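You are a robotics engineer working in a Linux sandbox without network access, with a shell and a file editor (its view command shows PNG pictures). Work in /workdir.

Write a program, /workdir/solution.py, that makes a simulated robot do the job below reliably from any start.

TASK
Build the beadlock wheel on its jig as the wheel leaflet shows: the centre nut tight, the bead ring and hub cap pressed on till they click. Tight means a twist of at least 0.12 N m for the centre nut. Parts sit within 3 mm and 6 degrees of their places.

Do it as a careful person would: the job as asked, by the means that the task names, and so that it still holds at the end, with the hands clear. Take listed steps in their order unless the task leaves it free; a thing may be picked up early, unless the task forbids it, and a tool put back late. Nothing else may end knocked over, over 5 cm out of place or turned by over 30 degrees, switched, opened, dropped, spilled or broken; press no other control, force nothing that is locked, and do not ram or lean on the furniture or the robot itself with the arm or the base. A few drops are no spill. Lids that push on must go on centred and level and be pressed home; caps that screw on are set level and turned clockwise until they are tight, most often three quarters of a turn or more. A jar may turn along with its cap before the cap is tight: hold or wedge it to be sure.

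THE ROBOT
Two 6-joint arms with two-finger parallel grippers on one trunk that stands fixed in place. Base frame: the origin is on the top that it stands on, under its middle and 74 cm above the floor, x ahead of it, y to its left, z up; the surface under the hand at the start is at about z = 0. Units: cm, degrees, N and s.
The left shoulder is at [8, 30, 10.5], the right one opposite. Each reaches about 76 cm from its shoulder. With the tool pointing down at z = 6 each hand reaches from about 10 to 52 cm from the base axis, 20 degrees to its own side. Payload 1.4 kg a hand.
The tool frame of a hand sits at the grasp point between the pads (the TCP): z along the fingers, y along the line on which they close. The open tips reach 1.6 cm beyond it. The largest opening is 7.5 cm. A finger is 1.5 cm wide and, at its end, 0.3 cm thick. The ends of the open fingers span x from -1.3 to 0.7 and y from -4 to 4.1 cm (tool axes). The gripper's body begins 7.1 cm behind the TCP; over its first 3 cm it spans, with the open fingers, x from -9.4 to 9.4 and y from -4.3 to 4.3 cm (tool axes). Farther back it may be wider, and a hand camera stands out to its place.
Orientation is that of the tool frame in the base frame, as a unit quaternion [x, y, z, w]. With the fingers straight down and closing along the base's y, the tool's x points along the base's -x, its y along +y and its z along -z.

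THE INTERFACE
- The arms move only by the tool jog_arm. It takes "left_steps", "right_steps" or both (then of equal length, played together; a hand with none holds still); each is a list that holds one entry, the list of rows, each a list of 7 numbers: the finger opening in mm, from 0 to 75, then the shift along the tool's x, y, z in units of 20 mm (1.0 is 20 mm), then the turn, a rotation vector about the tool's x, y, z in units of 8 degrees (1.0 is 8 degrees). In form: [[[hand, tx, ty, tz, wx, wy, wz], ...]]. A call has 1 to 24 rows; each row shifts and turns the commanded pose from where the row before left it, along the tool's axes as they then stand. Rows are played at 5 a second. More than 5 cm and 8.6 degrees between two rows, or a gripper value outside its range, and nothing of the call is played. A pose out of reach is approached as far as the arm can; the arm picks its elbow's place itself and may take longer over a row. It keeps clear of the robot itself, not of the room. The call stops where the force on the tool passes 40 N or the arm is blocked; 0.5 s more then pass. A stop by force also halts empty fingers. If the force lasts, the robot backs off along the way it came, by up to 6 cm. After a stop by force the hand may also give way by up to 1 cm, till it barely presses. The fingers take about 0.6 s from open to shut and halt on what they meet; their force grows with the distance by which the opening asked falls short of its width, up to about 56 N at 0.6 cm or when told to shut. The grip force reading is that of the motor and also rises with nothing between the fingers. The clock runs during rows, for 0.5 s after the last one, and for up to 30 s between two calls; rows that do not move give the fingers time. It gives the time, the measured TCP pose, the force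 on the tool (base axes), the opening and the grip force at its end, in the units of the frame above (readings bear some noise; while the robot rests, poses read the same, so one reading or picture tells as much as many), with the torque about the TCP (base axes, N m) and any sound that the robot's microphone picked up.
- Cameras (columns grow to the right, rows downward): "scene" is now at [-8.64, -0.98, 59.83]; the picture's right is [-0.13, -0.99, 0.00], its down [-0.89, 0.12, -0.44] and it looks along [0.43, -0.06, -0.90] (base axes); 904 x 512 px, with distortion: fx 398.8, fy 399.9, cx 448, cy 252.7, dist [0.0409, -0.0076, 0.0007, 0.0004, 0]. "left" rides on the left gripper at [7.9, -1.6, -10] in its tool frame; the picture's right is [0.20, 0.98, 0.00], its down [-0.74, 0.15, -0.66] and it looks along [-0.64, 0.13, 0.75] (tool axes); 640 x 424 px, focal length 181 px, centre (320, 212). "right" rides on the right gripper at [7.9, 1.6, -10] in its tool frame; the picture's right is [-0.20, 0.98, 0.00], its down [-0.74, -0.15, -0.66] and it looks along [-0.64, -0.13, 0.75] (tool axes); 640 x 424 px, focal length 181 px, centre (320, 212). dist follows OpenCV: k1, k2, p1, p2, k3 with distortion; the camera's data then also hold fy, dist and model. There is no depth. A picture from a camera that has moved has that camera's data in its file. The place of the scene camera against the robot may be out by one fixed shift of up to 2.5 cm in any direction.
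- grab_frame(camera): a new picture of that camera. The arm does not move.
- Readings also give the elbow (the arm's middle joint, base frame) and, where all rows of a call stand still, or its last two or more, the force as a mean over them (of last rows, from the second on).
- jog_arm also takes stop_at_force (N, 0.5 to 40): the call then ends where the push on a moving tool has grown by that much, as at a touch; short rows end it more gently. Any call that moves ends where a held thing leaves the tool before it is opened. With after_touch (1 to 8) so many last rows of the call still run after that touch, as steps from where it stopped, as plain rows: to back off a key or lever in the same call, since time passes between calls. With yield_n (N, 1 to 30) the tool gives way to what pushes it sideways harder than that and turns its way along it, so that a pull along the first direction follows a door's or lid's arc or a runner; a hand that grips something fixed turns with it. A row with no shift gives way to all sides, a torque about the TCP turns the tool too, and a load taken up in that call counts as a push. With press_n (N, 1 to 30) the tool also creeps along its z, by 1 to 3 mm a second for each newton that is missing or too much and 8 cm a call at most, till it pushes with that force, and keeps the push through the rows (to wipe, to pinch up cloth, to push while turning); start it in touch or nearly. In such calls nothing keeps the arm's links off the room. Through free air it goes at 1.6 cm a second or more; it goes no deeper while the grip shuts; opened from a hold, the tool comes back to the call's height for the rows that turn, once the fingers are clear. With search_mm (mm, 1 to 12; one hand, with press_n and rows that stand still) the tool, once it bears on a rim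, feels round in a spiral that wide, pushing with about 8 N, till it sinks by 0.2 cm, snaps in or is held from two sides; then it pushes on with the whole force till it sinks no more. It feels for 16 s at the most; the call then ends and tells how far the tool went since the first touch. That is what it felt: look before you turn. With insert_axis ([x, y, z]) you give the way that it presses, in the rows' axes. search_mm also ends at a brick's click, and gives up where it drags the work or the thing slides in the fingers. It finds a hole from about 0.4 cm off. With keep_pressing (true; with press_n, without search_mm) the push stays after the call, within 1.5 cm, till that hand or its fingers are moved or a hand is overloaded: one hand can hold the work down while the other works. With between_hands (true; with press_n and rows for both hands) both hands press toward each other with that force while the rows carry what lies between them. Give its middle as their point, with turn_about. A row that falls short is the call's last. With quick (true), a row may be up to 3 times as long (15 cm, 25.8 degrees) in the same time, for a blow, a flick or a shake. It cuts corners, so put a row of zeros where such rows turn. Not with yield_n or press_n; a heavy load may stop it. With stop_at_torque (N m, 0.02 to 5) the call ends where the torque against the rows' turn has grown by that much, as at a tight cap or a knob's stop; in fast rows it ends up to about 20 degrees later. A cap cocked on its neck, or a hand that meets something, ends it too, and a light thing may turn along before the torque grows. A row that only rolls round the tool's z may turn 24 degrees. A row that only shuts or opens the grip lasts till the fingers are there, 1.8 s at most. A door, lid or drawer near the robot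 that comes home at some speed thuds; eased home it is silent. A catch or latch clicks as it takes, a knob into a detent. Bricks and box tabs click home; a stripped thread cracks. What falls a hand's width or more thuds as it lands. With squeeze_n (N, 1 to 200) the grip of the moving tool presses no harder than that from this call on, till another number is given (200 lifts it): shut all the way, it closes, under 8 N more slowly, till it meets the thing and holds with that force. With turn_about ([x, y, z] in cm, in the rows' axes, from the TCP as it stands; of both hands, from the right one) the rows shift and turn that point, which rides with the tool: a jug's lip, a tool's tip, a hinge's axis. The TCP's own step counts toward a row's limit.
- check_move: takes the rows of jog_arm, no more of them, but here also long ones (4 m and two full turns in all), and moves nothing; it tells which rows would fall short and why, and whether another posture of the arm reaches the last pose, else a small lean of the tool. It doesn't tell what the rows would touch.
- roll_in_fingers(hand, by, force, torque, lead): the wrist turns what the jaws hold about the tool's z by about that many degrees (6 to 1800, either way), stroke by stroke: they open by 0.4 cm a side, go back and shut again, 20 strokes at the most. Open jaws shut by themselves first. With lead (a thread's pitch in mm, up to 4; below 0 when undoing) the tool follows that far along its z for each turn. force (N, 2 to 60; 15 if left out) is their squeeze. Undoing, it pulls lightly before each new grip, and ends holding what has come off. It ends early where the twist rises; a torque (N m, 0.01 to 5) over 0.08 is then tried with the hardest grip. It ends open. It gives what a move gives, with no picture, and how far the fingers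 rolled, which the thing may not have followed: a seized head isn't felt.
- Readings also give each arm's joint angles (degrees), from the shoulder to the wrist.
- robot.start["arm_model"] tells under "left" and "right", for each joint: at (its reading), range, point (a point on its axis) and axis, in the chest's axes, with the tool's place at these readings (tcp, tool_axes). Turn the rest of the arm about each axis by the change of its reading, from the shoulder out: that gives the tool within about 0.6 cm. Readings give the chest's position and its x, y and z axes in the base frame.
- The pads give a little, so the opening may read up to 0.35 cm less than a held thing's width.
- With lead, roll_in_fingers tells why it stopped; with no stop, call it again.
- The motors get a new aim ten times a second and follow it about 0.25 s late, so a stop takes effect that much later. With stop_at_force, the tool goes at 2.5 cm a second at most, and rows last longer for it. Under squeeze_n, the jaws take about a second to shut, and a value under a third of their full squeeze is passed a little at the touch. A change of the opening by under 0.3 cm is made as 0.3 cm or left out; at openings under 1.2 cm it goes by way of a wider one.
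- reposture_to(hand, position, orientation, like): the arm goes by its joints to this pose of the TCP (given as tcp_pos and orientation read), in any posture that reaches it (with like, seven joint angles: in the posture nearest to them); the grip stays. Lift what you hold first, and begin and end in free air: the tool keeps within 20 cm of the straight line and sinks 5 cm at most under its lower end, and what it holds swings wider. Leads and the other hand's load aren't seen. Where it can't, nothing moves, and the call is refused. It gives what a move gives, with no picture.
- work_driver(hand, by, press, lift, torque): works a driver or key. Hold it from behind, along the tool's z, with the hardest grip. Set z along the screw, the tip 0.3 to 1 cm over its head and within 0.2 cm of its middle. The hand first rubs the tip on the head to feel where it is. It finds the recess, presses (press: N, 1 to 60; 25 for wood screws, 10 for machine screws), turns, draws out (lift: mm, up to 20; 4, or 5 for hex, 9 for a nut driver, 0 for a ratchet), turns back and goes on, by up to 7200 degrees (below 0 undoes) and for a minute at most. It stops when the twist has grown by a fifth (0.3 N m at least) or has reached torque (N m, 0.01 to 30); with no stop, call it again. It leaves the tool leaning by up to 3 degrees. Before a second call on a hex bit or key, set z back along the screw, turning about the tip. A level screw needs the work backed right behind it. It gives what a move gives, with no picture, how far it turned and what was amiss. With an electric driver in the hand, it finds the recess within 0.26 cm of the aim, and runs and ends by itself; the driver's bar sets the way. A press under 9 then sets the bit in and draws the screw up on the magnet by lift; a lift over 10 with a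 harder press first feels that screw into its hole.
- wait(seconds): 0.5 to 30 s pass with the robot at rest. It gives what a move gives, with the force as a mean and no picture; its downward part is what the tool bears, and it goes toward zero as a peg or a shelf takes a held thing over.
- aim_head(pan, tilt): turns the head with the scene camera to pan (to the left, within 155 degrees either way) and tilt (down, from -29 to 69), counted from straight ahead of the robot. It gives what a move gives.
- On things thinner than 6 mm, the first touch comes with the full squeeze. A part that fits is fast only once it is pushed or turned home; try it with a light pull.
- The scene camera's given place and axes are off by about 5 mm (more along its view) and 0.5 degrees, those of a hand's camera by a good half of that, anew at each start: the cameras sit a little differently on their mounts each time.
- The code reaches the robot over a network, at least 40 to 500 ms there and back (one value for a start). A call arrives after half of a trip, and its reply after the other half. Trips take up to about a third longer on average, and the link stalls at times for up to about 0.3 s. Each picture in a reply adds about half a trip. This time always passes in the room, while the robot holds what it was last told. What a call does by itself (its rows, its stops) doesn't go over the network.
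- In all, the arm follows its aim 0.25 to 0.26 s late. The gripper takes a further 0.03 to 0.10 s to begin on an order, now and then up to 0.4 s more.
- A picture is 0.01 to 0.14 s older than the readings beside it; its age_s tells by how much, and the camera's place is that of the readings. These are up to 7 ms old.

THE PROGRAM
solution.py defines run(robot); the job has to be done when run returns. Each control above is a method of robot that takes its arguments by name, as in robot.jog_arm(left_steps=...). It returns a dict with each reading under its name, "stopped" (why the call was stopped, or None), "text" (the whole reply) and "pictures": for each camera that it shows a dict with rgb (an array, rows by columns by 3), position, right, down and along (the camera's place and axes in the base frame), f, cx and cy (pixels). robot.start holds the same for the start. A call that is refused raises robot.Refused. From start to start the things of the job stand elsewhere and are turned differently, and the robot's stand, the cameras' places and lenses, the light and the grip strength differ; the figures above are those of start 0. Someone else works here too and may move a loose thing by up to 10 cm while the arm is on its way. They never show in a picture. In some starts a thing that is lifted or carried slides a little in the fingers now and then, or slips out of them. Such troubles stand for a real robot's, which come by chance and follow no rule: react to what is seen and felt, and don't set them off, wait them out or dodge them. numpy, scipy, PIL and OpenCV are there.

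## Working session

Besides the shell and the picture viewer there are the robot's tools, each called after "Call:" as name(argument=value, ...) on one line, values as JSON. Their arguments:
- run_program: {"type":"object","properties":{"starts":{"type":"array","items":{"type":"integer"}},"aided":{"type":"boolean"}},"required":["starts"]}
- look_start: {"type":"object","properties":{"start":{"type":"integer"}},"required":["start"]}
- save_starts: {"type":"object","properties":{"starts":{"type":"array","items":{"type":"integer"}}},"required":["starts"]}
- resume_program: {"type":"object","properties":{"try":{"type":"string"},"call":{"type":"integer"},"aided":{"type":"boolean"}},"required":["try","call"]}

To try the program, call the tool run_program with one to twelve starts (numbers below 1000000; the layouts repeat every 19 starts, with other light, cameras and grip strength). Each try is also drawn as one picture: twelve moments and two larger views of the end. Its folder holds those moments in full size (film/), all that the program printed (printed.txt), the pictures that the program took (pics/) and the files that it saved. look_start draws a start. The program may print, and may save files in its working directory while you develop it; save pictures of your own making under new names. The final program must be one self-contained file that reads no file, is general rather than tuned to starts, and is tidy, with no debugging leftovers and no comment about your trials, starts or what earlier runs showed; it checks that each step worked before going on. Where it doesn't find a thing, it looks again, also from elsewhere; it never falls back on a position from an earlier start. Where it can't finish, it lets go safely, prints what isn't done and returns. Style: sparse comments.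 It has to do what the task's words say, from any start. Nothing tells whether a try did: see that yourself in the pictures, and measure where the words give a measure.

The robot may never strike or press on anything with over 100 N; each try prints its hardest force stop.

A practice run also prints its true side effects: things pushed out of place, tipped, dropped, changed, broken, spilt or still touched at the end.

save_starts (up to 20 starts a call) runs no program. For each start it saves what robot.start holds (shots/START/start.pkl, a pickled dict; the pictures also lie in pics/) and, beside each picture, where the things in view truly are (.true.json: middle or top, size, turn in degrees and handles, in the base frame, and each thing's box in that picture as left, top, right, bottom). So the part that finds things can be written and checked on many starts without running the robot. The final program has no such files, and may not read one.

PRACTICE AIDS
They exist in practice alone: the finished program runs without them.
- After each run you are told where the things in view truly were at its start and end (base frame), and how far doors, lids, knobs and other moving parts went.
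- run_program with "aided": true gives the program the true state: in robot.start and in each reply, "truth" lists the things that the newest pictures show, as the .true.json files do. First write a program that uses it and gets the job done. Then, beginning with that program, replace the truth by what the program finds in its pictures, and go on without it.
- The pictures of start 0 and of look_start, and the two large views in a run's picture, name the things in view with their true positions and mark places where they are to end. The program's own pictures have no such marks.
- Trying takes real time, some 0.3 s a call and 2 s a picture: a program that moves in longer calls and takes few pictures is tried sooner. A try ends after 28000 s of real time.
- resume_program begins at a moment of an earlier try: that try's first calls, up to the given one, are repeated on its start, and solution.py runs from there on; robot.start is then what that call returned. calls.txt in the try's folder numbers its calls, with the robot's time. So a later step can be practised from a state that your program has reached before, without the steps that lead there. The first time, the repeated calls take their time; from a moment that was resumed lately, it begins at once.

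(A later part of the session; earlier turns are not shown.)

```bash
cd /workdir && cat src/c_arm.py src/d_parts.py src/e_room.py
```

```text
# ---------------------------------------------------------------- arms

FINGERTIP = 1.6
# Sections of a finger in the tool frame: z, least x, greatest x, thickness.
FINGER = np.array([(1.48, -0.55, 0.56, 0.24), (-1.37, -2.72, 0.71, 0.66), (-6.5, -4.85, 0.62, 2.9)])


def tool_turn(yaw, pitch=0):
    """The fingers point down, tipped forward by the pitch; the camera looks along the yaw."""
    return rotation(yaw * UP) @ rotation(-pitch * LEFT) @ np.diag([-1.0, 1, -1])


def finger_pieces(gap):
    return [[(x, side * (gap / 2 + y), z) for z, *xs, thickness in sections for x in xs for y in (0, thickness)]
            for sections in (FINGER[:2], FINGER[1:]) for side in (-1, 1)]


def hand_solid(gap):
    half = max(gap / 2 + 3, 5)
    return Hulls(*finger_pieces(gap), lattice((-9.4, 2.9), (-half, half), (-25, -6.5)))


@functools.lru_cache
def hand_skin(gap):
    points = [lattice(np.linspace(-9.4, 2.9, 8), np.linspace(-4.3, 4.3, 6), (-7.1, -10)),
              lattice((6, 8.5, 11), (-4, -1.3, 1.3, 4), (-8.3, -12.5)),
              compass(12) * 5 + (-4.4, 0, -16), compass(12) * 8 + (-4.4, 0, -22)]
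    for z in (FINGERTIP, 1.2, 0.8, 0.3, -0.4, -1.3, -2.3, -3.5, -5, -6.5):
        back, front, thickness = (np.interp(-z, -FINGER[:, 0], column) for column in FINGER.T[1:])
        points += [lattice(np.linspace(back, front, 5), (gap / 2, gap / 2 + thickness), [z]) * (1, side, 1)
                   for side in (-1, 1)]
    return np.vstack(points)


class Kinematics:
    JOINTS = [0, 1, 3, 4, 5, 6]

    def __init__(self, model, chest):
        self.zero = np.array(model["at"])[self.JOINTS]
        self.limits = np.array(model["range"])[self.JOINTS]
        self.points = apply(chest, model["point"])[self.JOINTS]
        self.axes = unit(model["axis"])[self.JOINTS] @ chest[:3, :3].T
        self.tool = chest @ frame(model["tcp"], Rotation.from_matrix(np.transpose(model["tool_axes"])).as_matrix())
        along = np.linalg.lstsq(self.axes[4:].T, self.points[5] - self.points[4], rcond=None)[0]
        self.wrist = self.points[5] - along[1] * self.axes[5]
        self.base = self.points[0] * (1, 1, 0)

    def chain(self, joints):
        """The tool's pose, and a point on each joint's axis and that axis."""
        carry, points, axes = np.eye(4), [], []
        for point, axis, angle in zip(self.points, self.axes, joints - self.zero):
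            points.append(apply(carry, point))
            axes.append(carry[:3, :3] @ axis)
            turn = rotation(axis * angle)
            carry = carry @ frame(point - turn @ point, turn)
        return carry @ self.tool, np.array(points), np.array(axes)

    def pose(self, joints):
        return self.chain(joints)[0]

    def solve(self, pose):
        """Joint angles for the pose, elbow up; the elbow comes out straight where the pose is too far."""
        points, axes, hinge = self.points, self.axes, self.axes[1]
        carry = pose @ inverse(self.tool)
        wrist = apply(carry, self.wrist) - points[0]
        swing = turn_between(np.cross(hinge, UP), wrist, axes[0])
        back = rotation(-swing * axes[0])
        wrist, turn = back @ wrist + points[0], back @ carry[:3, :3]
        last = turn @ axes[5]
        fifth = unit(np.cross(hinge, last)) * np.sign(np.linalg.det([hinge, axes[5], axes[4]]))
        pitch = turn_between(axes[4], fifth, hinge)
        pitched = rotation(pitch * hinge)
        lean = turn_between(pitched @ axes[5], last, fifth)
        roll = turn_between(rotation(lean * fifth) @ pitched @ self.tool[:3, 0], turn @ self.tool[:3, 0], last)
        span = wrist - pitched @ (self.wrist - points[3]) - points[1]
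        upper, fore = points[2] - points[1], points[3] - points[2]
        cosine = (span @ span - upper @ upper - fore @ fore) / (2 * norm(upper) * norm(fore))
        elbow = np.degrees(np.arccos(np.clip(cosine, -1, 1))) - turn_between(upper, fore, hinge)
        shoulder = turn_between(upper + rotation(elbow * hinge) @ fore, span, hinge)
        return wrap(self.zero + (swing, shoulder, elbow, pitch - shoulder - elbow, lean, roll))

    def blend(self, readings, pose):
        """The joint angles that best suit both their own coarse readings and the tool's."""
        joints = np.array(readings)[self.JOINTS]
        tool, points, axes = self.chain(joints)
        trust = np.repeat([1.9, 0.6], 3)
        slopes = np.hstack([np.radians(np.cross(axes, tool[:3, 3] - points)), axes]) * trust
        misses = np.concatenate(difference(pose, tool)) * trust
        return joints + np.linalg.solve(slopes @ slopes.T + np.eye(6), slopes @ misses)

    def margin(self, joints):
        return min((joints - self.limits[:, 0]).min(), (self.limits[:, 1] - joints).min())

    def gravity(self, joints):
        """Roughly the torque of the links' weight on each joint, in N m."""
        tool, points, axes = self.chain(joints)
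        centres = np.array([points[0], points[1:3].mean(0), points[2:4].mean(0), *points[4:], apply(tool, (-3, 0, -8))])
        weights = np.triu(np.tile([0, 1.4, 1.0, 0.45, 0.4, 0.8], (6, 1))) * 0.0981
        levers = weights @ centres - weights.sum(1)[:, None] * points
        return (np.cross(levers, -UP) * axes).sum(1)


class Arm:
    """Moves one arm in true poses: its errors and its joints' friction are allowed for."""

    # Joint offsets, sag per N m, and the camera's shift and turn on its mount.
    USUAL_ERRORS = np.array([0, 0, 0, 0, 0, 0, 0, 0.03, 0.17, 0.2, 0.35, 0, 0, 0, 0, 0, 0, 0])
    ERROR_SPREAD = np.array([1, 1, 1, 2.5, 2.5, 2.5, 0.01, 0.02, 0.07, 0.1, 0.15, 0.01, 0.04, 0.04, 0.05, 0.2, 0.2, 0.2])
    BACKLASH = np.array([0.12, 0, 0, 0, 0.03, 0.04])
    DEAD_BAND = np.array([0.14, 0.25, 0.25, 0.25, 0.18, 0.2])
    STIFFNESS = np.radians([80, 80, 80, 10, 10, 10])

    def __init__(self, robot, side):
        self.robot, self.side, start = robot, side, robot.start
        chest = frame(start["chest position"], Rotation.from_matrix(np.transpose(start["chest axes"])).as_matrix())
        self.kinematics = Kinematics(start["arm_model"][side], chest)
        self.base = self.kinematics.base
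        self.errors, self.stance = self.USUAL_ERRORS, frame()
        self.slack, self.sounds = np.zeros(6), []
        self.joints = self.aim = self.kinematics.zero
        self.read(start)
        self.aim = self.joints
        self.mount = inverse(self.kinematics.pose(self.joints)) @ View.reported_pose(start["pictures"][side])
        self.opening = 7.5
        self.load = self.grip = None

    def read(self, reply):
        turn = Rotation.from_quat(reply[self.side + "_orientation"]).as_matrix()
        joints = self.kinematics.blend(reply[self.side + "_joint angles"], frame(reply[self.side + "_tcp_pos"], turn))
        self.slack = np.clip(self.slack - (joints - self.joints), -self.BACKLASH, self.BACKLASH)
        self.joints = joints
        self.gap = reply[self.side + "_finger_gap"]
        self.force = np.array(reply[self.side + "_wrist_force"])
        self.torque = np.array(reply[self.side + "_ft_torque"])
        self.sounds += re.findall("[a-z]+", str(reply.get("heard") or ""))
        self.reply = reply  #dbg

    def bent(self, joints, errors):
        return joints + errors[:6] + errors[6:12] * self.kinematics.gravity(joints)

    def pose_at(self, joints):
        return self.stance @ self.kinematics.pose(self.bent(joints, self.errors))

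    def camera_on_tool(self, errors):
        return frame(errors[12:15], errors[15:]) @ self.mount

    @property
    def pose(self):
        return self.pose_at(self.joints + self.slack)

    def solve(self, pose):
        """What the joints read when the tool truly is at the pose."""
        true = self.kinematics.solve(inverse(self.stance) @ pose)
        guess = true - self.errors[:6]
        return guess + true - self.bent(guess, self.errors)

    def margin(self, pose):
        return self.kinematics.margin(self.solve(pose))

    def snapshot(self):
        return self.robot.grab_frame(camera=self.side)["pictures"][self.side], self.joints + self.slack, self.gap

    def view(self, picture, joints, gap):
        tool = self.pose_at(joints)
        return View(picture, tool @ self.camera_on_tool(self.errors), [(hand_solid(gap), tool)])

    def look(self):
        return keep(self, self.view(*self.snapshot()))  #dbg
        return self.view(*self.snapshot())

    def rows(self, aims):
        rows, last = [], self.kinematics.pose(self.aim)
        for aim in aims:
            for pose in line(last, self.kinematics.pose(aim), 4.5):
                shift, turn = difference(inverse(last) @ pose, np.eye(4))
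                rows.append([float(self.opening * 10), *(shift / 2).tolist(), *(turn / 8).tolist()])
                last = pose
        return rows

    def play(self, aims, **options):
        """Commands these joint angles one after the other."""
        if min(map(self.kinematics.margin, aims)) < min(0.3, self.kinematics.margin(self.aim) - 0.1):
            raise Failure(f"a move is out of the {self.side} arm's reach")
        rows = self.rows(aims)
        for first in range(0, len(rows), 24):
            reply = self.robot.jog_arm(**{self.side + "_steps": [rows[first:first + 24]]}, **options)
            self.read(reply)
            trouble = reply["stopped"] or next((key for key in reply if "out of reach" in key), None)
            if trouble:
                self.aim = self.joints
                note('STOP', trouble, self.pose[:3, 3], self.force, self.torque, self.gap)  #dbg
                raise Stopped(trouble)
        self.aim = aims[-1]
        trace(self, len(rows), options)  #dbg

    def follow(self, poses, free=True, **options):
        """Leads each joint by its dead band. A move through free air also shows how far the command has drifted."""
        aims, aim, last = [], self.aim, self.joints + self.slack
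        for pose in poses:
            joints = self.solve(pose)
            sense = np.sign(joints - last) * (np.abs(joints - last) > 0.08)
            aim = np.where(sense, joints + sense * (self.DEAD_BAND + self.BACKLASH), aim)
            last = np.where(sense, joints, last)
            aims.append(aim)
        moved = aim != self.aim
        self.play(aims + [aim], **options)
        drift = self.joints + self.slack - last
        if free and np.abs(drift).max() > 1.2 and norm(self.force) < 4:
            note('RESYNC', drift, self.force)  #dbg
            self.aim = self.aim + drift
            self.move(poses[-1], free=False)
        elif free:
            self.aim = self.aim + 0.5 * moved * np.clip(drift, -0.8, 0.8)

    def move(self, goal, stride=1.0, **options):
        self.follow(eased(self.pose, line(self.pose, goal, stride)), **options)

    def settle(self, goal, tolerance=0.06, sway=0.3):
        """The joints stick over short ways, so each try takes a run-up."""
        for _ in range(4):
            miss = difference(self.pose, goal)[0]
            note('  settle', miss * 10, difference(self.pose, goal)[1])  #dbg
            if norm(miss * (1, 1, 0.3)) < tolerance and norm(difference(self.pose, goal)[1]) < 0.7:
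                break
            across = unit(np.cross(goal[:3, 3] - self.base, UP))
            aside = sway * np.sign(miss @ across) * (abs(miss @ across) > 0.6 * tolerance)
            start = nudged(goal, 0.7 * UP + aside * across)
            self.follow(line(self.pose, start, 1.5) + [start] + eased(start, line(start, goal, 0.4)))

    def set_fingers(self, opening, **options):
        self.opening = min(opening, 7.5)
        self.play([self.aim] * 3, **options)

    def press(self, pose, force):
        """Pushes straight down with the fingertips, which rest on something at about this pose."""
        joints = self.solve(pose)
        tool, points, axes = self.kinematics.chain(joints)
        torques = np.cross(axes, apply(tool, FINGERTIP * UP) - points) @ -UP * force / 100
        aim = joints + torques / self.STIFFNESS
        self.play([*np.linspace(self.aim, aim, 4)[1:], aim])


# ---------------------------------------------------------------- the wheel's parts

SCREWS = lattice((-3.4, 3.4), (-4.4, 4.4), [0.88])
POCKETS = compass(4, 45) * 1.49
JIG = Shape((0, 0, 0, 2.5, 0.8, 2.2), *[(x, y, 0, 0.37, 0.8, z) for x, y, z in SCREWS])
JIG_PLATE = Shape((0, 0, 0, 5.2, 0, 0.8), *[(x, y, 0, 0.9, 0, z) for x, y, z in SCREWS])
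HEAD_POST = Shape((0, 0, 0, 5, 0, 4.8), (0, 0, 0, 4.2, 0, 9), (-1, 0, 0, 3.5, 0, 60))


@dataclass(eq=False)
class Kind:
    name: str
    colour: str
    shape: Shape
    rim: tuple          # radius and height of its clearest circle
    seat: float         # height of its foot on the jig
    entry: float        # how far above its seat it meets the first close fit
    grip: tuple         # width between the fingers, height of their tips, and their distance from its axis
    period: float = 0   # the turn after which it looks the same, unless it is round
    count: int = 1


REAR = Kind("rear rim half", "grey",
            Shape((0, 0, 0, 3, 0, 0.25), (0, 0, 2.23, 2.37, 0.25, 1.7), (0, 0, 0, 0.38, 1.7, 6.6),
                  (0, 0, 0, 2.3, 0.2, 0.7), *[(x, y, 0.65, 0.8, 0.7, 1.7) for x, y, _ in POCKETS]),
            rim=(2.3, 1.7), seat=2.2, entry=0.45, grip=(4.74, 0.5, 0), period=90)
WEIGHT = Kind("brass weight", "brass", Shape((0, 0, 0, 0.6, 0.05, 2.15)),
              rim=(0.58, 2.2), seat=2.9, entry=1.0, grip=(1.2, 1.2, 0), count=4)
INNER = Kind("inner ring", "blue", Shape((0, 0, 2.45, 2.65, 0, 2.6)),
             rim=(2.55, 2.6), seat=2.5, entry=1.45, grip=(5.3, 1.0, 0))
TYRE = Kind("tyre", "black", Shape((0, 0, 3, 6, 0, 4), (0, 0, 2.75, 3.1, 0.3, 3.7)),
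            rim=(5.7, 4), seat=2.5, entry=2.6, grip=(3.4, 2.8, 4.3))
FRONT = Kind("front rim half", "black",
             Shape((0, 0, 2.2, 2.95, 1.4, 1.6), (0, 0, 2.2, 2.38, 0, 1.45), (0, 0, 0.47, 1, 0, 2)),
             rim=(2.95, 1.5), seat=5.1, entry=3.7, grip=(2.0, 1.1, 0), period=60)
BEAD = Kind("bead ring", "red", Shape((0, 0, 2.03, 2.85, 0.3, 0.8), (0, 0, 2.03, 2.17, 0, 0.35)),
            rim=(2.8, 0.85), seat=6.62, entry=0.3, grip=(5.7, 0.3, 0))
NUT = Kind("centre nut", "brass", Shape((0, 0, 0.4, 1, 0.2, 1), (0, 0, 0.4, 0.85, 0, 0.3)),
           rim=(0.98, 1), seat=7.8, entry=1.0, grip=(2.0, 0.25, 0))
CAP = Kind("hub cap", "red", Shape((0, 0, 0, 0.75, 0, 1.1)),
           rim=(0.73, 1.1), seat=8.25, entry=0.55, grip=(1.5, 0.25, 0))
KINDS = REAR, WEIGHT, INNER, TYRE, FRONT, BEAD, NUT, CAP
THUMB_NUT = Kind("gearbox's thumb nut", "red", Shape((0, 0, 0.25, 0.9, 0, 1.2)), (), 0, 0, ())


@dataclass(eq=False)
class Thing:
    shape: Shape
    pose: np.ndarray
    kind: Kind = None

    @property
    def place(self):
        return self.pose[:3, 3]


# ---------------------------------------------------------------- finding the parts

def colour_overlap(view, kind, pose):
    """From 0 to 1: how well the patch of the part's colour matches its silhouette."""
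    middle = apply(pose, kind.shape.height / 2 * UP)
    reach = 1.2 * np.hypot(kind.shape.radius, kind.shape.height / 2)
    across = np.linalg.svd([middle - view.eye])[2][::-1]
    points = middle + grid(reach, reach / 12) @ across
    points = points[view.shows(points)]
    back = inverse(pose)
    inside = kind.shape.hides(apply(back, view.eye), apply(back, 2 * points - view.eye))
    coloured = view.sample(view.project(points), view.colours[kind.colour]) > 0.5
    either = inside if kind.colour in ("grey", "black") else inside | coloured
    return (inside & coloured).sum() / max(either.sum(), 60)


def likeness(view, kind, pose):
    _, pixels, normals = view.edges(kind.shape, pose)
    if len(pixels) < 8:
        return 0.0
    return view.agreement(pixels, normals) * colour_overlap(view, kind, pose)


def match(view, kind, pose, reach, turns=(0,)):
    """The pose near the given one, at its level, where the part best fits the picture."""
    step = max(view.pixel_size(pose[:3, 3]), reach / 14)
    found = [view.search(kind.shape, nudged(pose, turn=turn * UP), grid(reach, step)) for turn in turns]
    pose = max(found, key=lambda pair: pair[1])[0]
    return view.search(kind.shape, pose, grid(step, step / 3))[0]


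def any_turn(kind):
    return np.arange(0, 90, 10) if kind is REAR else (0,)


def circle_places(view, kind, middle):
    """Places on the table where the picture has a circle of the part's size and colour."""
    step = 0.16
    radius, z = kind.rim
    xs, ys = np.arange(-4, middle[0] + 28, step), middle[1] + np.arange(-46, 40, step)
    points = np.stack(np.meshgrid(xs, ys, z, indexing="ij"), axis=-1)[:, :, 0]
    pixels = view.project(points)
    inside = ((pixels > 2) & (pixels < view.size - 3)).all(-1)
    shade = view.sample(pixels, np.sqrt(view.image.min(2) + 10))
    slope = cv2.Sobel(shade, -1, 0, 1) + 1j * cv2.Sobel(shade, -1, 1, 0)
    edges = inside * slope ** 2 / (np.abs(slope) ** 2 + 4)
    ticks = np.arange(-int(radius / step) - 2, int(radius / step) + 3) * step
    spokes = ticks[:, None] + 1j * ticks
    ring = np.exp(-((np.abs(spokes) - radius) / step) ** 2).astype(np.float32)
    kernel = ring * np.exp(2j * np.angle(spokes)) / ring.sum()
    response = cv2.filter2D(edges.real, -1, kernel.real) + cv2.filter2D(edges.imag, -1, kernel.imag)
    band = ((np.abs(spokes) < radius) & (np.abs(spokes) > radius - 0.5)).astype(np.float32)
    response = (response + 0.1) * cv2.filter2D(inside * view.sample(pixels, view.colours[kind.colour]), -1, band / band.sum())
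    peaks = (response == cv2.dilate(response, np.ones((11, 11)))) & (response > 0.06)
    return points[peaks][np.argsort(-response[peaks])[:4]] * (1, 1, 0)


def blob_places(view, kind, middle):
    """Places on the table where the picture has a patch of about the part's size and colour."""
    _, _, stats, centres = cv2.connectedComponentsWithStats(view.colours[kind.colour].astype(np.uint8))
    places = view.on_level(centres[1:], kind.shape.height / 2) * (1, 1, 0)
    return [place for place, area in zip(places, stats[1:, cv2.CC_STAT_AREA])
            if area > 12 and 0.6 < area * view.pixel_size(place) ** 2 < 9 and norm(place - middle) < 60]


def sightings(view, kind, middle):
    """Upright poses in which the picture may show the part, each with its likeness."""
    found = []
    for place in (blob_places if kind.shape.radius < 1.5 else circle_places)(view, kind, middle):
        pose = match(view, kind, frame(place), 0.5, any_turn(kind))
        score = likeness(view, kind, pose)
        if score > 0.12 and not (kind is CAP and likeness(view, THUMB_NUT, match(view, THUMB_NUT, pose, 0.3)) > score):
            found.append((pose, score))
    return found


def tally(views, kind, middle):
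    """The poses on which several pictures agree, each with its support."""
    groups = []
    for view in views:
        for pose, score in sightings(view, kind, middle):
            weight = score ** 2 / view.pixel_size(pose[:3, 3])
            group = next((group for group in groups if norm(group[0][0][:3, 3] - pose[:3, 3]) < 1), None)
            if group is None:
                groups.append([(pose, score, weight, view)])
            elif group[-1][3] is not view:
                group.append((pose, score, weight, view))
    agreed = []
    for group in groups:
        poses, scores, weights, _ = zip(*group)
        if len(group) > 1:
            place = np.average([pose[:3, 3] for pose in poses], axis=0, weights=weights)
            support = np.mean(sorted(scores)[-3:]) * len(group) / (len(group) + 1)
            agreed.append((frame(place, poses[np.argmax(weights)][:3, :3]), support))
    return agreed


def spoke_turn(view, pose):
    """The front half's pose, turned so that its x axis runs between two spokes."""
    spokes = compass(72)
    points = apply(pose, (spokes * np.linspace(1.2, 2.1, 7)[:, None, None] + 0.9 * UP).reshape(-1, 3))
    seen = view.behind([Thing(FRONT.shape, pose)]).shows(points)
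    shade = np.log(view.sample(view.project(points)).mean(1) + 10)
    wave = np.tile(np.exp(6j * np.radians(heading(spokes.T))), 7)
    phase = np.angle(((shade - np.average(shade, weights=seen + 1e-9)) * seen) @ wave, deg=True)
    return pose @ frame(turn=phase / 6 * UP)


def pinpoint(view, kind, pose, reach):
    """The part's exact pose on the table from a close picture, and its likeness."""
    pose = match(view, kind, pose, reach, any_turn(kind))
    pose, _ = view.fit(kind.shape, pose, [0.15, 0.15, 0, 0, 0, 5 * (kind is REAR)])
    return spoke_turn(view, pose) if kind is FRONT else pose, likeness(view, kind, pose)


# ---------------------------------------------------------------- moving about

class Room:
    """Knows what stands where, and takes the arms round it."""

    CLUTTER = 8.0

    def __init__(self, arms):
        self.arms = arms
        self.things = [Thing(HEAD_POST, frame())]
        self.things += [Thing(Shape((0, 0, 0, 6, 0, 14)), frame(arm.base)) for arm in arms]
        self.surveyed = None
        self.resting = {arm: self.limbs(arm, arm.solve(self.rest(arm))) for arm in arms}

    def ground(self, points):
        """How high unknown things may stand. Beyond the far end of the surveyed patch leans the leaflet."""
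        if self.surveyed is None:
            return np.full(len(points), self.CLUTTER)
        low, high = self.surveyed
        aside = np.maximum(low[1] - points[:, 1], points[:, 1] - high[1])
        return np.maximum(np.clip(2 * aside, 0, self.CLUTTER), 1.4 * (points[:, 0] - high[0]))

    @staticmethod
    def rest(arm):
        return frame(arm.base + (18, 0, 20), tool_turn(0, 15))

    @staticmethod
    def limbs(arm, joints):
        """The room that the arm takes up."""
        tool, points, _ = arm.kinematics.chain(joints)
        spine = [*points[1:4], *apply(tool, [(-4.4, 0, -12), (5, 0, -10), (0, 0, -4)])]
        beads = np.vstack([np.linspace(a, b, 4) for a, b in zip(spine, spine[1:])])
        return Thing(Shape(*[(x, y, 0, 7, z - 7, z + 7) for x, y, z in beads]), frame())

    def elbow_room(self, arm, points, skip):
        """How far the points keep from everything but the table. One arm works while the other rests."""
        ground = self.ground(points)
        gaps = [np.where(ground > 0, points[:, 2] - ground, np.inf).min()]
        for thing in self.things + [limbs for other, limbs in self.resting.items() if other is not arm]:
            if thing not in skip and norm(points - thing.place).min() < thing.shape.radius + thing.shape.height + 3:
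                gaps.append(thing.shape.distance(apply(inverse(thing.pose), points)))
        return min(gaps)

    def clearance(self, arm, pose):
        """How far the hand and its load would keep from everything."""
        points = hand_skin(round(max(arm.gap, arm.opening), 1))
        if arm.load is not None:
            points = np.vstack([points, apply(arm.grip, arm.load.shape.skin)])
        points = apply(pose, points)
        return min(points[:, 2].min(), self.elbow_room(arm, points, [arm.load]))

    @staticmethod
    def raised(arm, pose, z):
        """The pose at another height, tipped outward as far as the arm needs, with its load over the same spot."""
        across = unit(np.cross(pose[:3, 3] - arm.base, UP))
        needed = np.clip(arm.margin(pose) - 0.01, 1.2, 2.5)
        lever = pose[:3, :3] @ (FINGERTIP * UP if arm.load is None else arm.grip[:3, 3])
        for pitch in range(0, 70, 2):
            swing = (rotation(pitch * across) @ lever - lever) * (1, 1, 0)
            tipped = nudged(pose, (z - pose[2, 3]) * UP - swing, pitch * across)
            if arm.margin(tipped) > needed:
                return tipped
        raise Failure(f"the {arm.side} arm has no way there")

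    def clear_height(self, arm, pose, margin=1.5):
        z = pose[2, 3]
        while (lack := margin - self.clearance(arm, self.raised(arm, pose, z))) > 0:
            z += max(lack, 0.4)
            if z > 45:
                raise Failure(f"the {arm.side} arm's way is blocked")
        return z

    def column(self, arm, pose, top):
        """Poses straight above the given one, from the bottom up."""
        heights = [z for z in pose[2, 3] + np.cumsum(np.minimum(0.5 + 0.3 * np.arange(40), 2)) if z < top - 0.2]
        return [self.raised(arm, pose, z) for z in heights]

    def rise(self, arm, least=0):
        top = max(self.clear_height(arm, arm.pose), least)
        arm.follow(eased(arm.pose, self.column(arm, arm.pose, top) + [self.raised(arm, arm.pose, top)]))

    def slide(self, arm, goal):
        """Straight down to a pose under the tool."""
        arm.follow(eased(arm.pose, self.column(arm, goal, arm.pose[2, 3])[::-1] + [goal]))

    def travel(self, arm, goal):
        """Straight up, across just high enough to clear everything, and straight down."""
        start = arm.pose
        ends = arm.solve(start), arm.solve(goal)
        count = int(max(norm(difference(goal, start)[0]) / 2, np.abs(ends[1] - ends[0]).max() / 6)) + 2
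        poses = [arm.pose_at(joints) for joints in np.linspace(*ends, count)]
        heights = [self.clear_height(arm, pose) for pose in poses]
        heights = np.array([max(heights[max(k - 1, 0):k + 2]) for k in range(count)])
        heights = np.minimum(np.maximum.accumulate(heights), np.maximum.accumulate(heights[::-1])[::-1])
        way = self.column(arm, start, heights[0]) + [self.raised(arm, pose, z) for pose, z in zip(poses, heights)]
        arm.follow(eased(start, eased(start, way) + self.column(arm, goal, heights[-1])[::-1] + [goal]))

    def parked(self, arm):
        return norm(difference(arm.pose, self.rest(arm))[0]) < 4

    def park(self, arm):
        if not self.parked(arm):
            self.travel(arm, self.rest(arm))

    def make_way(self, arm):
        for other in self.arms:
            if other is not arm:
                self.park(other)
```

```bash
cd /workdir && cat src/f_calibration.py src/g_bench.py
```

```text
# ---------------------------------------------------------------- finding the jig, and calibrating on it

def find_disc(view):
    """Where the jig's green disc stands, or None."""
    red, green, blue = np.moveaxis(view.image, 2, 0)
    mask = (green > 1.15 * red) & (green > 1.3 * blue) & (green > 25)
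    _, _, stats, centres = cv2.connectedComponentsWithStats(mask.astype(np.uint8))
    for area, centre in sorted(zip(stats[1:, cv2.CC_STAT_AREA], centres[1:].tolist()), reverse=True)[:3]:
        place = view.on_level(centre, 1.7)
        if area > 60 and 7 < area * view.pixel_size(place) ** 2 < 45:
            return place * (1, 1, 0)
    return None


def find_screws(view, jig, reach=1.0):
    """The pixels of the jig's screws that show, by their numbers."""
    half = int(reach / 0.05)
    ticks = np.arange(-half - 11, half + 12) * 0.05
    patch = lattice(ticks, ticks, [0]).reshape(len(ticks), len(ticks), 3)
    template = cv2.GaussianBlur((norm(patch) > 0.37).astype(np.float32)[half:-half, half:-half], (0, 0), 1)
    found = {}
    for number, screw in enumerate(apply(jig, SCREWS)):
        match = cv2.matchTemplate(view.sample(view.project(screw + patch)).mean(2), template, cv2.TM_CCOEFF_NORMED)
        i, j = np.unravel_index(match.argmax(), match.shape)
        if match[i, j] > 0.8 and 0 < min(i, j) and max(i, j) < 2 * half:
            peak = [(a - c) / (2 * (a - 2 * b + c)) for a, b, c in (match[i - 1:i + 2, j], match[i, j - 1:j + 2])]
            spot = screw + 0.05 * np.array([i - half + peak[0], j - half + peak[1], 0])
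            if view.shows(spot + compass(8) * 0.45).all():
                found[number] = view.project(spot)
    return found


def find_jig(view):
    place = find_disc(view)
    if place is None:
        return None
    poses = [view.search(JIG, frame(place, yaw * UP), grid(0.8, 0.1)) for yaw in range(-90, 90, 3)]
    pose, score = max(poses, key=lambda found: found[1])
    return pose if score > 0.2 else None


def calibrate_mount(arm, pictures):
    """Sets the camera's place on the hand by the outline of the open fingers."""
    backdrop = np.sort([picture["rgb"] for picture in pictures], axis=0)[len(pictures) // 2:].mean(0)
    view = View(dict(pictures[0], rgb=backdrop), arm.mount, [(Hulls(lattice((-9, 3), (-9, 9), (-9, -4))), frame())])
    pieces = finger_pieces(arm.gap)
    tries = [view.search(Hulls(*pieces[:2]), frame(depth * unit(view.eye)), grid(1.2, 0.06))
             for depth in np.arange(-0.75, 0.8, 0.3)]
    pose, _ = max(tries, key=lambda found: found[1])
    pose, score = view.fit(Hulls(*pieces), pose, [0.3, 0.3, 0.3, 0.1, 0.1, 0.1], frame())
    note('mount', arm.side, *difference(pose, frame()), score)  #dbg
    tile(view, [(Hulls(*pieces), pose)], 'mount')  #dbg
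    if score > 0.3:
        arm.mount = inverse(pose) @ arm.mount


def viewpoints(room, arm, target, count):
    """Poses that show the target from postures that differ as much as they can."""
    poses = []
    for turn, pitch, distance, slant in itertools.product((-80, -40, 0, 40, 80), (0, 20, 40), (19, 26), (10, 25, 38)):
        turned = tool_turn(heading(target - arm.base) + turn, pitch)
        sight = turned @ rotation(slant * LEFT) @ arm.mount[:3, 2]
        pose = frame(target - distance * sight - turned @ arm.mount[:3, 3], turned)
        if arm.margin(pose) > 5 and room.clearance(arm, pose) > 1.5 and apply(pose, hand_skin(7.5))[:, 2].min() > Room.CLUTTER + 1.5:
            poses.append(pose)
    if len(poses) < count:
        return []
    postures = np.array([arm.solve(pose) for pose in poses]) * (2, 1, 1, 1, 1.5, 0.5)
    chosen = [int(np.argmax([pose[2, 3] for pose in poses]))]
    while len(chosen) < count:
        chosen.append(int(norm(postures[:, None] - postures[chosen]).min(1).argmax()))
    return [poses[k] for k in chosen[:1] + sorted(chosen[1:], key=lambda k: postures[k, 5])]


class Calibration:
    """Fits the arms' errors and the jig's pose to the pixels of its screws."""

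    def __init__(self, arms, jig):
        self.arms, self.jig, self.guess = arms, jig, jig.pose
        self.prior = np.concatenate([np.zeros(6)] + [Arm.USUAL_ERRORS] * len(arms))
        self.spread = np.concatenate([[1.5, 1.5, 0.2, 1, 1, 3]] + [Arm.ERROR_SPREAD] * len(arms))
        self.values = self.prior.copy()
        self.sightings = []

    def jig_pose(self, values):
        return nudged(self.guess, values[:3], values[3:6])

    def add(self, arm, snapshot):
        view = arm.view(*snapshot)
        place = find_disc(view)
        screws = {} if place is None else find_screws(view, frame(place, self.jig.pose[:3, :3]))
        if len(screws) >= 2:
            self.sightings.append((arm, snapshot[1], view, screws))
            self.fit()
        return len(screws) >= 2

    def linearise(self, arm, joints, view, screws):
        def pixels(values):
            view.pose = arm.kinematics.pose(arm.bent(joints, values[6:])) @ arm.camera_on_tool(values[6:])
            return view.project(apply(self.jig_pose(values), SCREWS[list(screws)])).ravel()

        size = len(arm.errors)
        columns = np.r_[:6, 6 + size * self.arms.index(arm) + np.arange(size)]
        values = self.values[columns]
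        expected = pixels(values)
        slopes = np.array([pixels(values + step) - expected for step in np.eye(len(values)) * 1e-3]).T / 1e-3
        noise = 0.12 ** 2 * np.eye(len(expected)) + 0.06 ** 2 * slopes[:, 6:12] @ slopes[:, 6:12].T
        whiten = np.linalg.inv(np.linalg.cholesky(noise))
        return columns, whiten @ slopes, whiten @ (np.ravel(list(screws.values())) - expected)

    def fit(self):
        for tolerance in (1e3, 10, 3):
            stiffness, pull = np.diag(self.spread ** -2.0), (self.prior - self.values) / self.spread ** 2
            rms = []  #dbg
            for sighting in self.sightings:
                columns, slopes, misses = self.linearise(*sighting)
                weight = 1 / (1 + (misses ** 2).mean() / tolerance ** 2)
                rms.append(np.sqrt((misses ** 2).mean()))  #dbg
                stiffness[np.ix_(columns, columns)] += weight * slopes.T @ slopes
                pull[columns] += weight * slopes.T @ misses
            self.values += np.linalg.solve(stiffness, pull)
        self.rms, self.stiffness = np.array(rms), stiffness  #dbg
        seen = self.jig_pose(self.values)
        self.jig.pose = frame(seen[:3, 3] * (1, 1, 0), heading(seen[:, 0]) * UP)
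        for arm, errors in zip(self.arms, self.values[6:].reshape(len(self.arms), -1)):
            arm.errors, arm.stance = errors.copy(), self.jig.pose @ inverse(seen)


# ---------------------------------------------------------------- keeping track of the bench

class Wheel(Thing):
    """What has been built so far. Its frame is the jig's, turned along with the rear half."""

    def __init__(self, jig):
        super().__init__(JIG, jig.pose)
        self.fitted = []
        self.landmarks = JIG

    def count(self, kind):
        return sum(other is kind for other, _ in self.fitted)

    def seats(self, kind):
        """The poses, in the wheel's frame, in which the part would be in its place."""
        if kind is not WEIGHT:
            return [frame(kind.seat * UP, turn * UP) for turn in np.arange(0, 360, kind.period or 15)]
        taken = [place for other, place in self.fitted if other is WEIGHT]
        return [frame(place) for place in POCKETS + kind.seat * UP if all(norm(place - other) > 1 for other in taken)]

    def add(self, kind, seat):
        self.fitted.append((kind, seat[:3, 3]))
        self.reshape()

    def reshape(self):
        tubes = [(kind, tube) for kind, place in self.fitted for tube in kind.shape.shifted(place).tubes]
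        covered = (FRONT.seat + 0.5) * self.count(FRONT)
        self.shape = Shape(*JIG.tubes, *(tube for _, tube in tubes))
        self.landmarks = Shape(*[tube for kind, tube in tubes if kind is not TYRE and tube[5] > covered] or JIG.tubes)

    def locate(self, view):
        """The wheel's pose as it appears in this picture."""
        if self.count(TYRE):
            view = view.behind([Thing(TYRE.shape.shifted(TYRE.seat * UP), self.pose)])
        pockets_show = self.count(REAR) and not self.count(INNER)
        pose, score = view.fit(self.landmarks, self.pose, [0.08, 0.08, 0.03, 0, 0, 3 * pockets_show])
        tile(view, [(self.landmarks, pose)] + view.blockers[1:2], f'wheel {score:.2f}')  #dbg
        note('  wheel', (pose[:3, 3] - self.place) * 10, heading(pose[:, 0]), score)  #dbg
        self.pose = frame(self.place, pose[:3, :3])
        self.score = score  #dbg
        return pose


class Bench:
    """Finds the jig and the loose parts, and keeps their poses up to date."""

    def __init__(self, robot, room):
        self.robot, self.room = robot, room
        self.workers = []
        self.jig = self.wheel = None
        self.scene_shift = frame()

    @property
    def loose(self):
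        return [thing for thing in self.room.things if thing.kind]

    def scene(self):
        picture = self.robot.grab_frame(camera="scene")["pictures"]["scene"]
        view = View(picture, self.scene_shift @ View.reported_pose(picture))
        keep(None, view)  #dbg
        return view.behind(self.room.limbs(arm, arm.joints) for arm in self.room.arms if not self.room.parked(arm))

    def set_up(self):
        self.room.make_way(None)
        for pan in (None, 0, -40, 40):
            if pan is not None:
                self.robot.aim_head(pan=pan, tilt=58)
            scene = self.scene()
            if (guess := find_jig(scene)) is not None:
                break
        else:
            raise Failure("the jig was not found")
        self.jig = Thing(JIG_PLATE, guess)
        views = self.calibrate()
        self.scene_shift = frame(self.jig.place - guess[:3, 3])
        scene.pose = self.scene_shift @ scene.pose
        self.wheel = Wheel(self.jig)
        self.room.things += [self.jig, self.wheel]
        self.survey(views + [scene], KINDS)

    def calibrate(self):
        calibration, shots = Calibration(self.room.arms, self.jig), {}
        for arm in self.room.arms:
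            shots[arm] = []
            for pose in viewpoints(self.room, arm, self.jig.place + UP, 10):
                self.room.travel(arm, pose)
                shots[arm].append(arm.snapshot())
                keep(arm, arm.view(*shots[arm][-1])); DBG['views'][-1]['joints'] = shots[arm][-1][1]  #dbg
            if shots[arm]:
                calibrate_mount(arm, [picture for picture, *_ in shots[arm]])
                if sum(calibration.add(arm, shot) for shot in shots[arm]) >= 5:
                    self.workers.append(arm)
                note('cal', arm.side, arm.errors[:6], calibration.values[:6], calibration.rms.max(), len(calibration.rms), self.jig.place)  #dbg
                self.room.park(arm)
        if not self.workers:
            raise Failure("neither hand's camera could make out the jig")
        for e, v in zip([e for e in DBG['views'] if 'joints' in e], [arm.view(*shot) for arm in shots for shot in shots[arm]]): e.update(pose=v.pose, tool=v.blockers[0][1])  #dbg
        return [arm.view(*shot) for arm in shots for shot in shots[arm]]

    def missing(self, kind):
        return kind.count - self.wheel.count(kind) - sum(part.kind is kind for part in self.loose)

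    def others(self, part):
        return [thing for thing in self.loose + [self.wheel] if thing is not part]

    def is_free(self, pose, kind, but=None):
        return all(norm(thing.place[:2] - pose[:2, 3]) > thing.shape.radius + kind.shape.radius - 0.5
                   for thing in self.loose if thing is not but) and norm(pose[:2, 3] - self.jig.place[:2]) > 4

    def survey(self, views, kinds):
        found = [(support, pose, kind) for kind in kinds for pose, support in tally(views, kind, self.jig.place)]
        for support, pose, kind in sorted(found, key=lambda entry: -entry[0]):
            if support > 0.15: note('found' if self.is_free(pose, kind) and self.missing(kind) else '  spurned', kind.name, pose[:2, 3], support)  #dbg
            if support > 0.15 and self.missing(kind) and self.is_free(pose, kind):
                self.room.things.append(Thing(kind.shape, pose, kind))
        corners = [thing.place + sign * (thing.shape.radius + 3) for thing in self.loose for sign in (-1, 1)]
        corners += [self.jig.place - 14, self.jig.place + 14, *(self.room.surveyed or [])]
        self.room.surveyed = np.min(corners, axis=0), np.max(corners, axis=0)

    def track(self, view, part):
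        """Tells whether the picture shows the part, where it was or where someone has moved it to."""
        view, kind = view.behind(self.others(part)), part.kind
        pose, score = pinpoint(view, kind, part.pose, 0.8)
        first = score  #dbg
        for other, likely in sightings(view, kind, self.jig.place) if score < 0.25 else []:
            if likely > max(0.25, score + 0.1) and norm(other[:3, 3] - part.place) < 14 and self.is_free(other, kind, part):
                pose, score = pinpoint(view, kind, other, 0.3)
        if first < 0.2 or norm(difference(pose, part.pose)[0]) > 0.8 or norm(view.eye - part.place) < 21: note('  track', kind.name, *difference(pose, part.pose), first, score, round(norm(view.eye - part.place)))  #dbg
        if first < 0.2 or norm(view.eye - part.place) < 21: tile(view, [(part.shape, pose)], f'track {score:.2f}')  #dbg
        if score > 0.14:
            part.pose = pose
        return score > 0.14

    def review(self, view, but=None):
        for part in self.loose:
            in_sight = view.behind(self.others(part)).shows(apply(part.pose, part.shape.skin)).mean() > 0.8
            if part is not but and in_sight and view.pixel_size(part.place) < 0.2:
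                self.track(view, part)

    def look_around(self, spot):
        """Pictures of a spot from several sides."""
        views = []
        for arm in sorted(self.workers, key=lambda arm: abs(norm(spot - arm.base) - 32)):
            if not views:
                for pose in viewpoints(self.room, arm, spot, 4):
                    self.room.make_way(arm)
                    self.room.travel(arm, pose)
                    views.append(arm.look())
        return views

    def search(self, kind, spot):
        views = self.look_around(spot * (1, 1, 0))
        self.room.make_way(None)
        self.survey(views + [self.scene()], [kind])
        if self.missing(kind):
            raise Failure(f"the {kind.name} was not found")

    def find(self, kind):
        if not any(part.kind is kind for part in self.loose):
            self.search(kind, self.jig.place)
        return next(part for part in self.loose if part.kind is kind)
```

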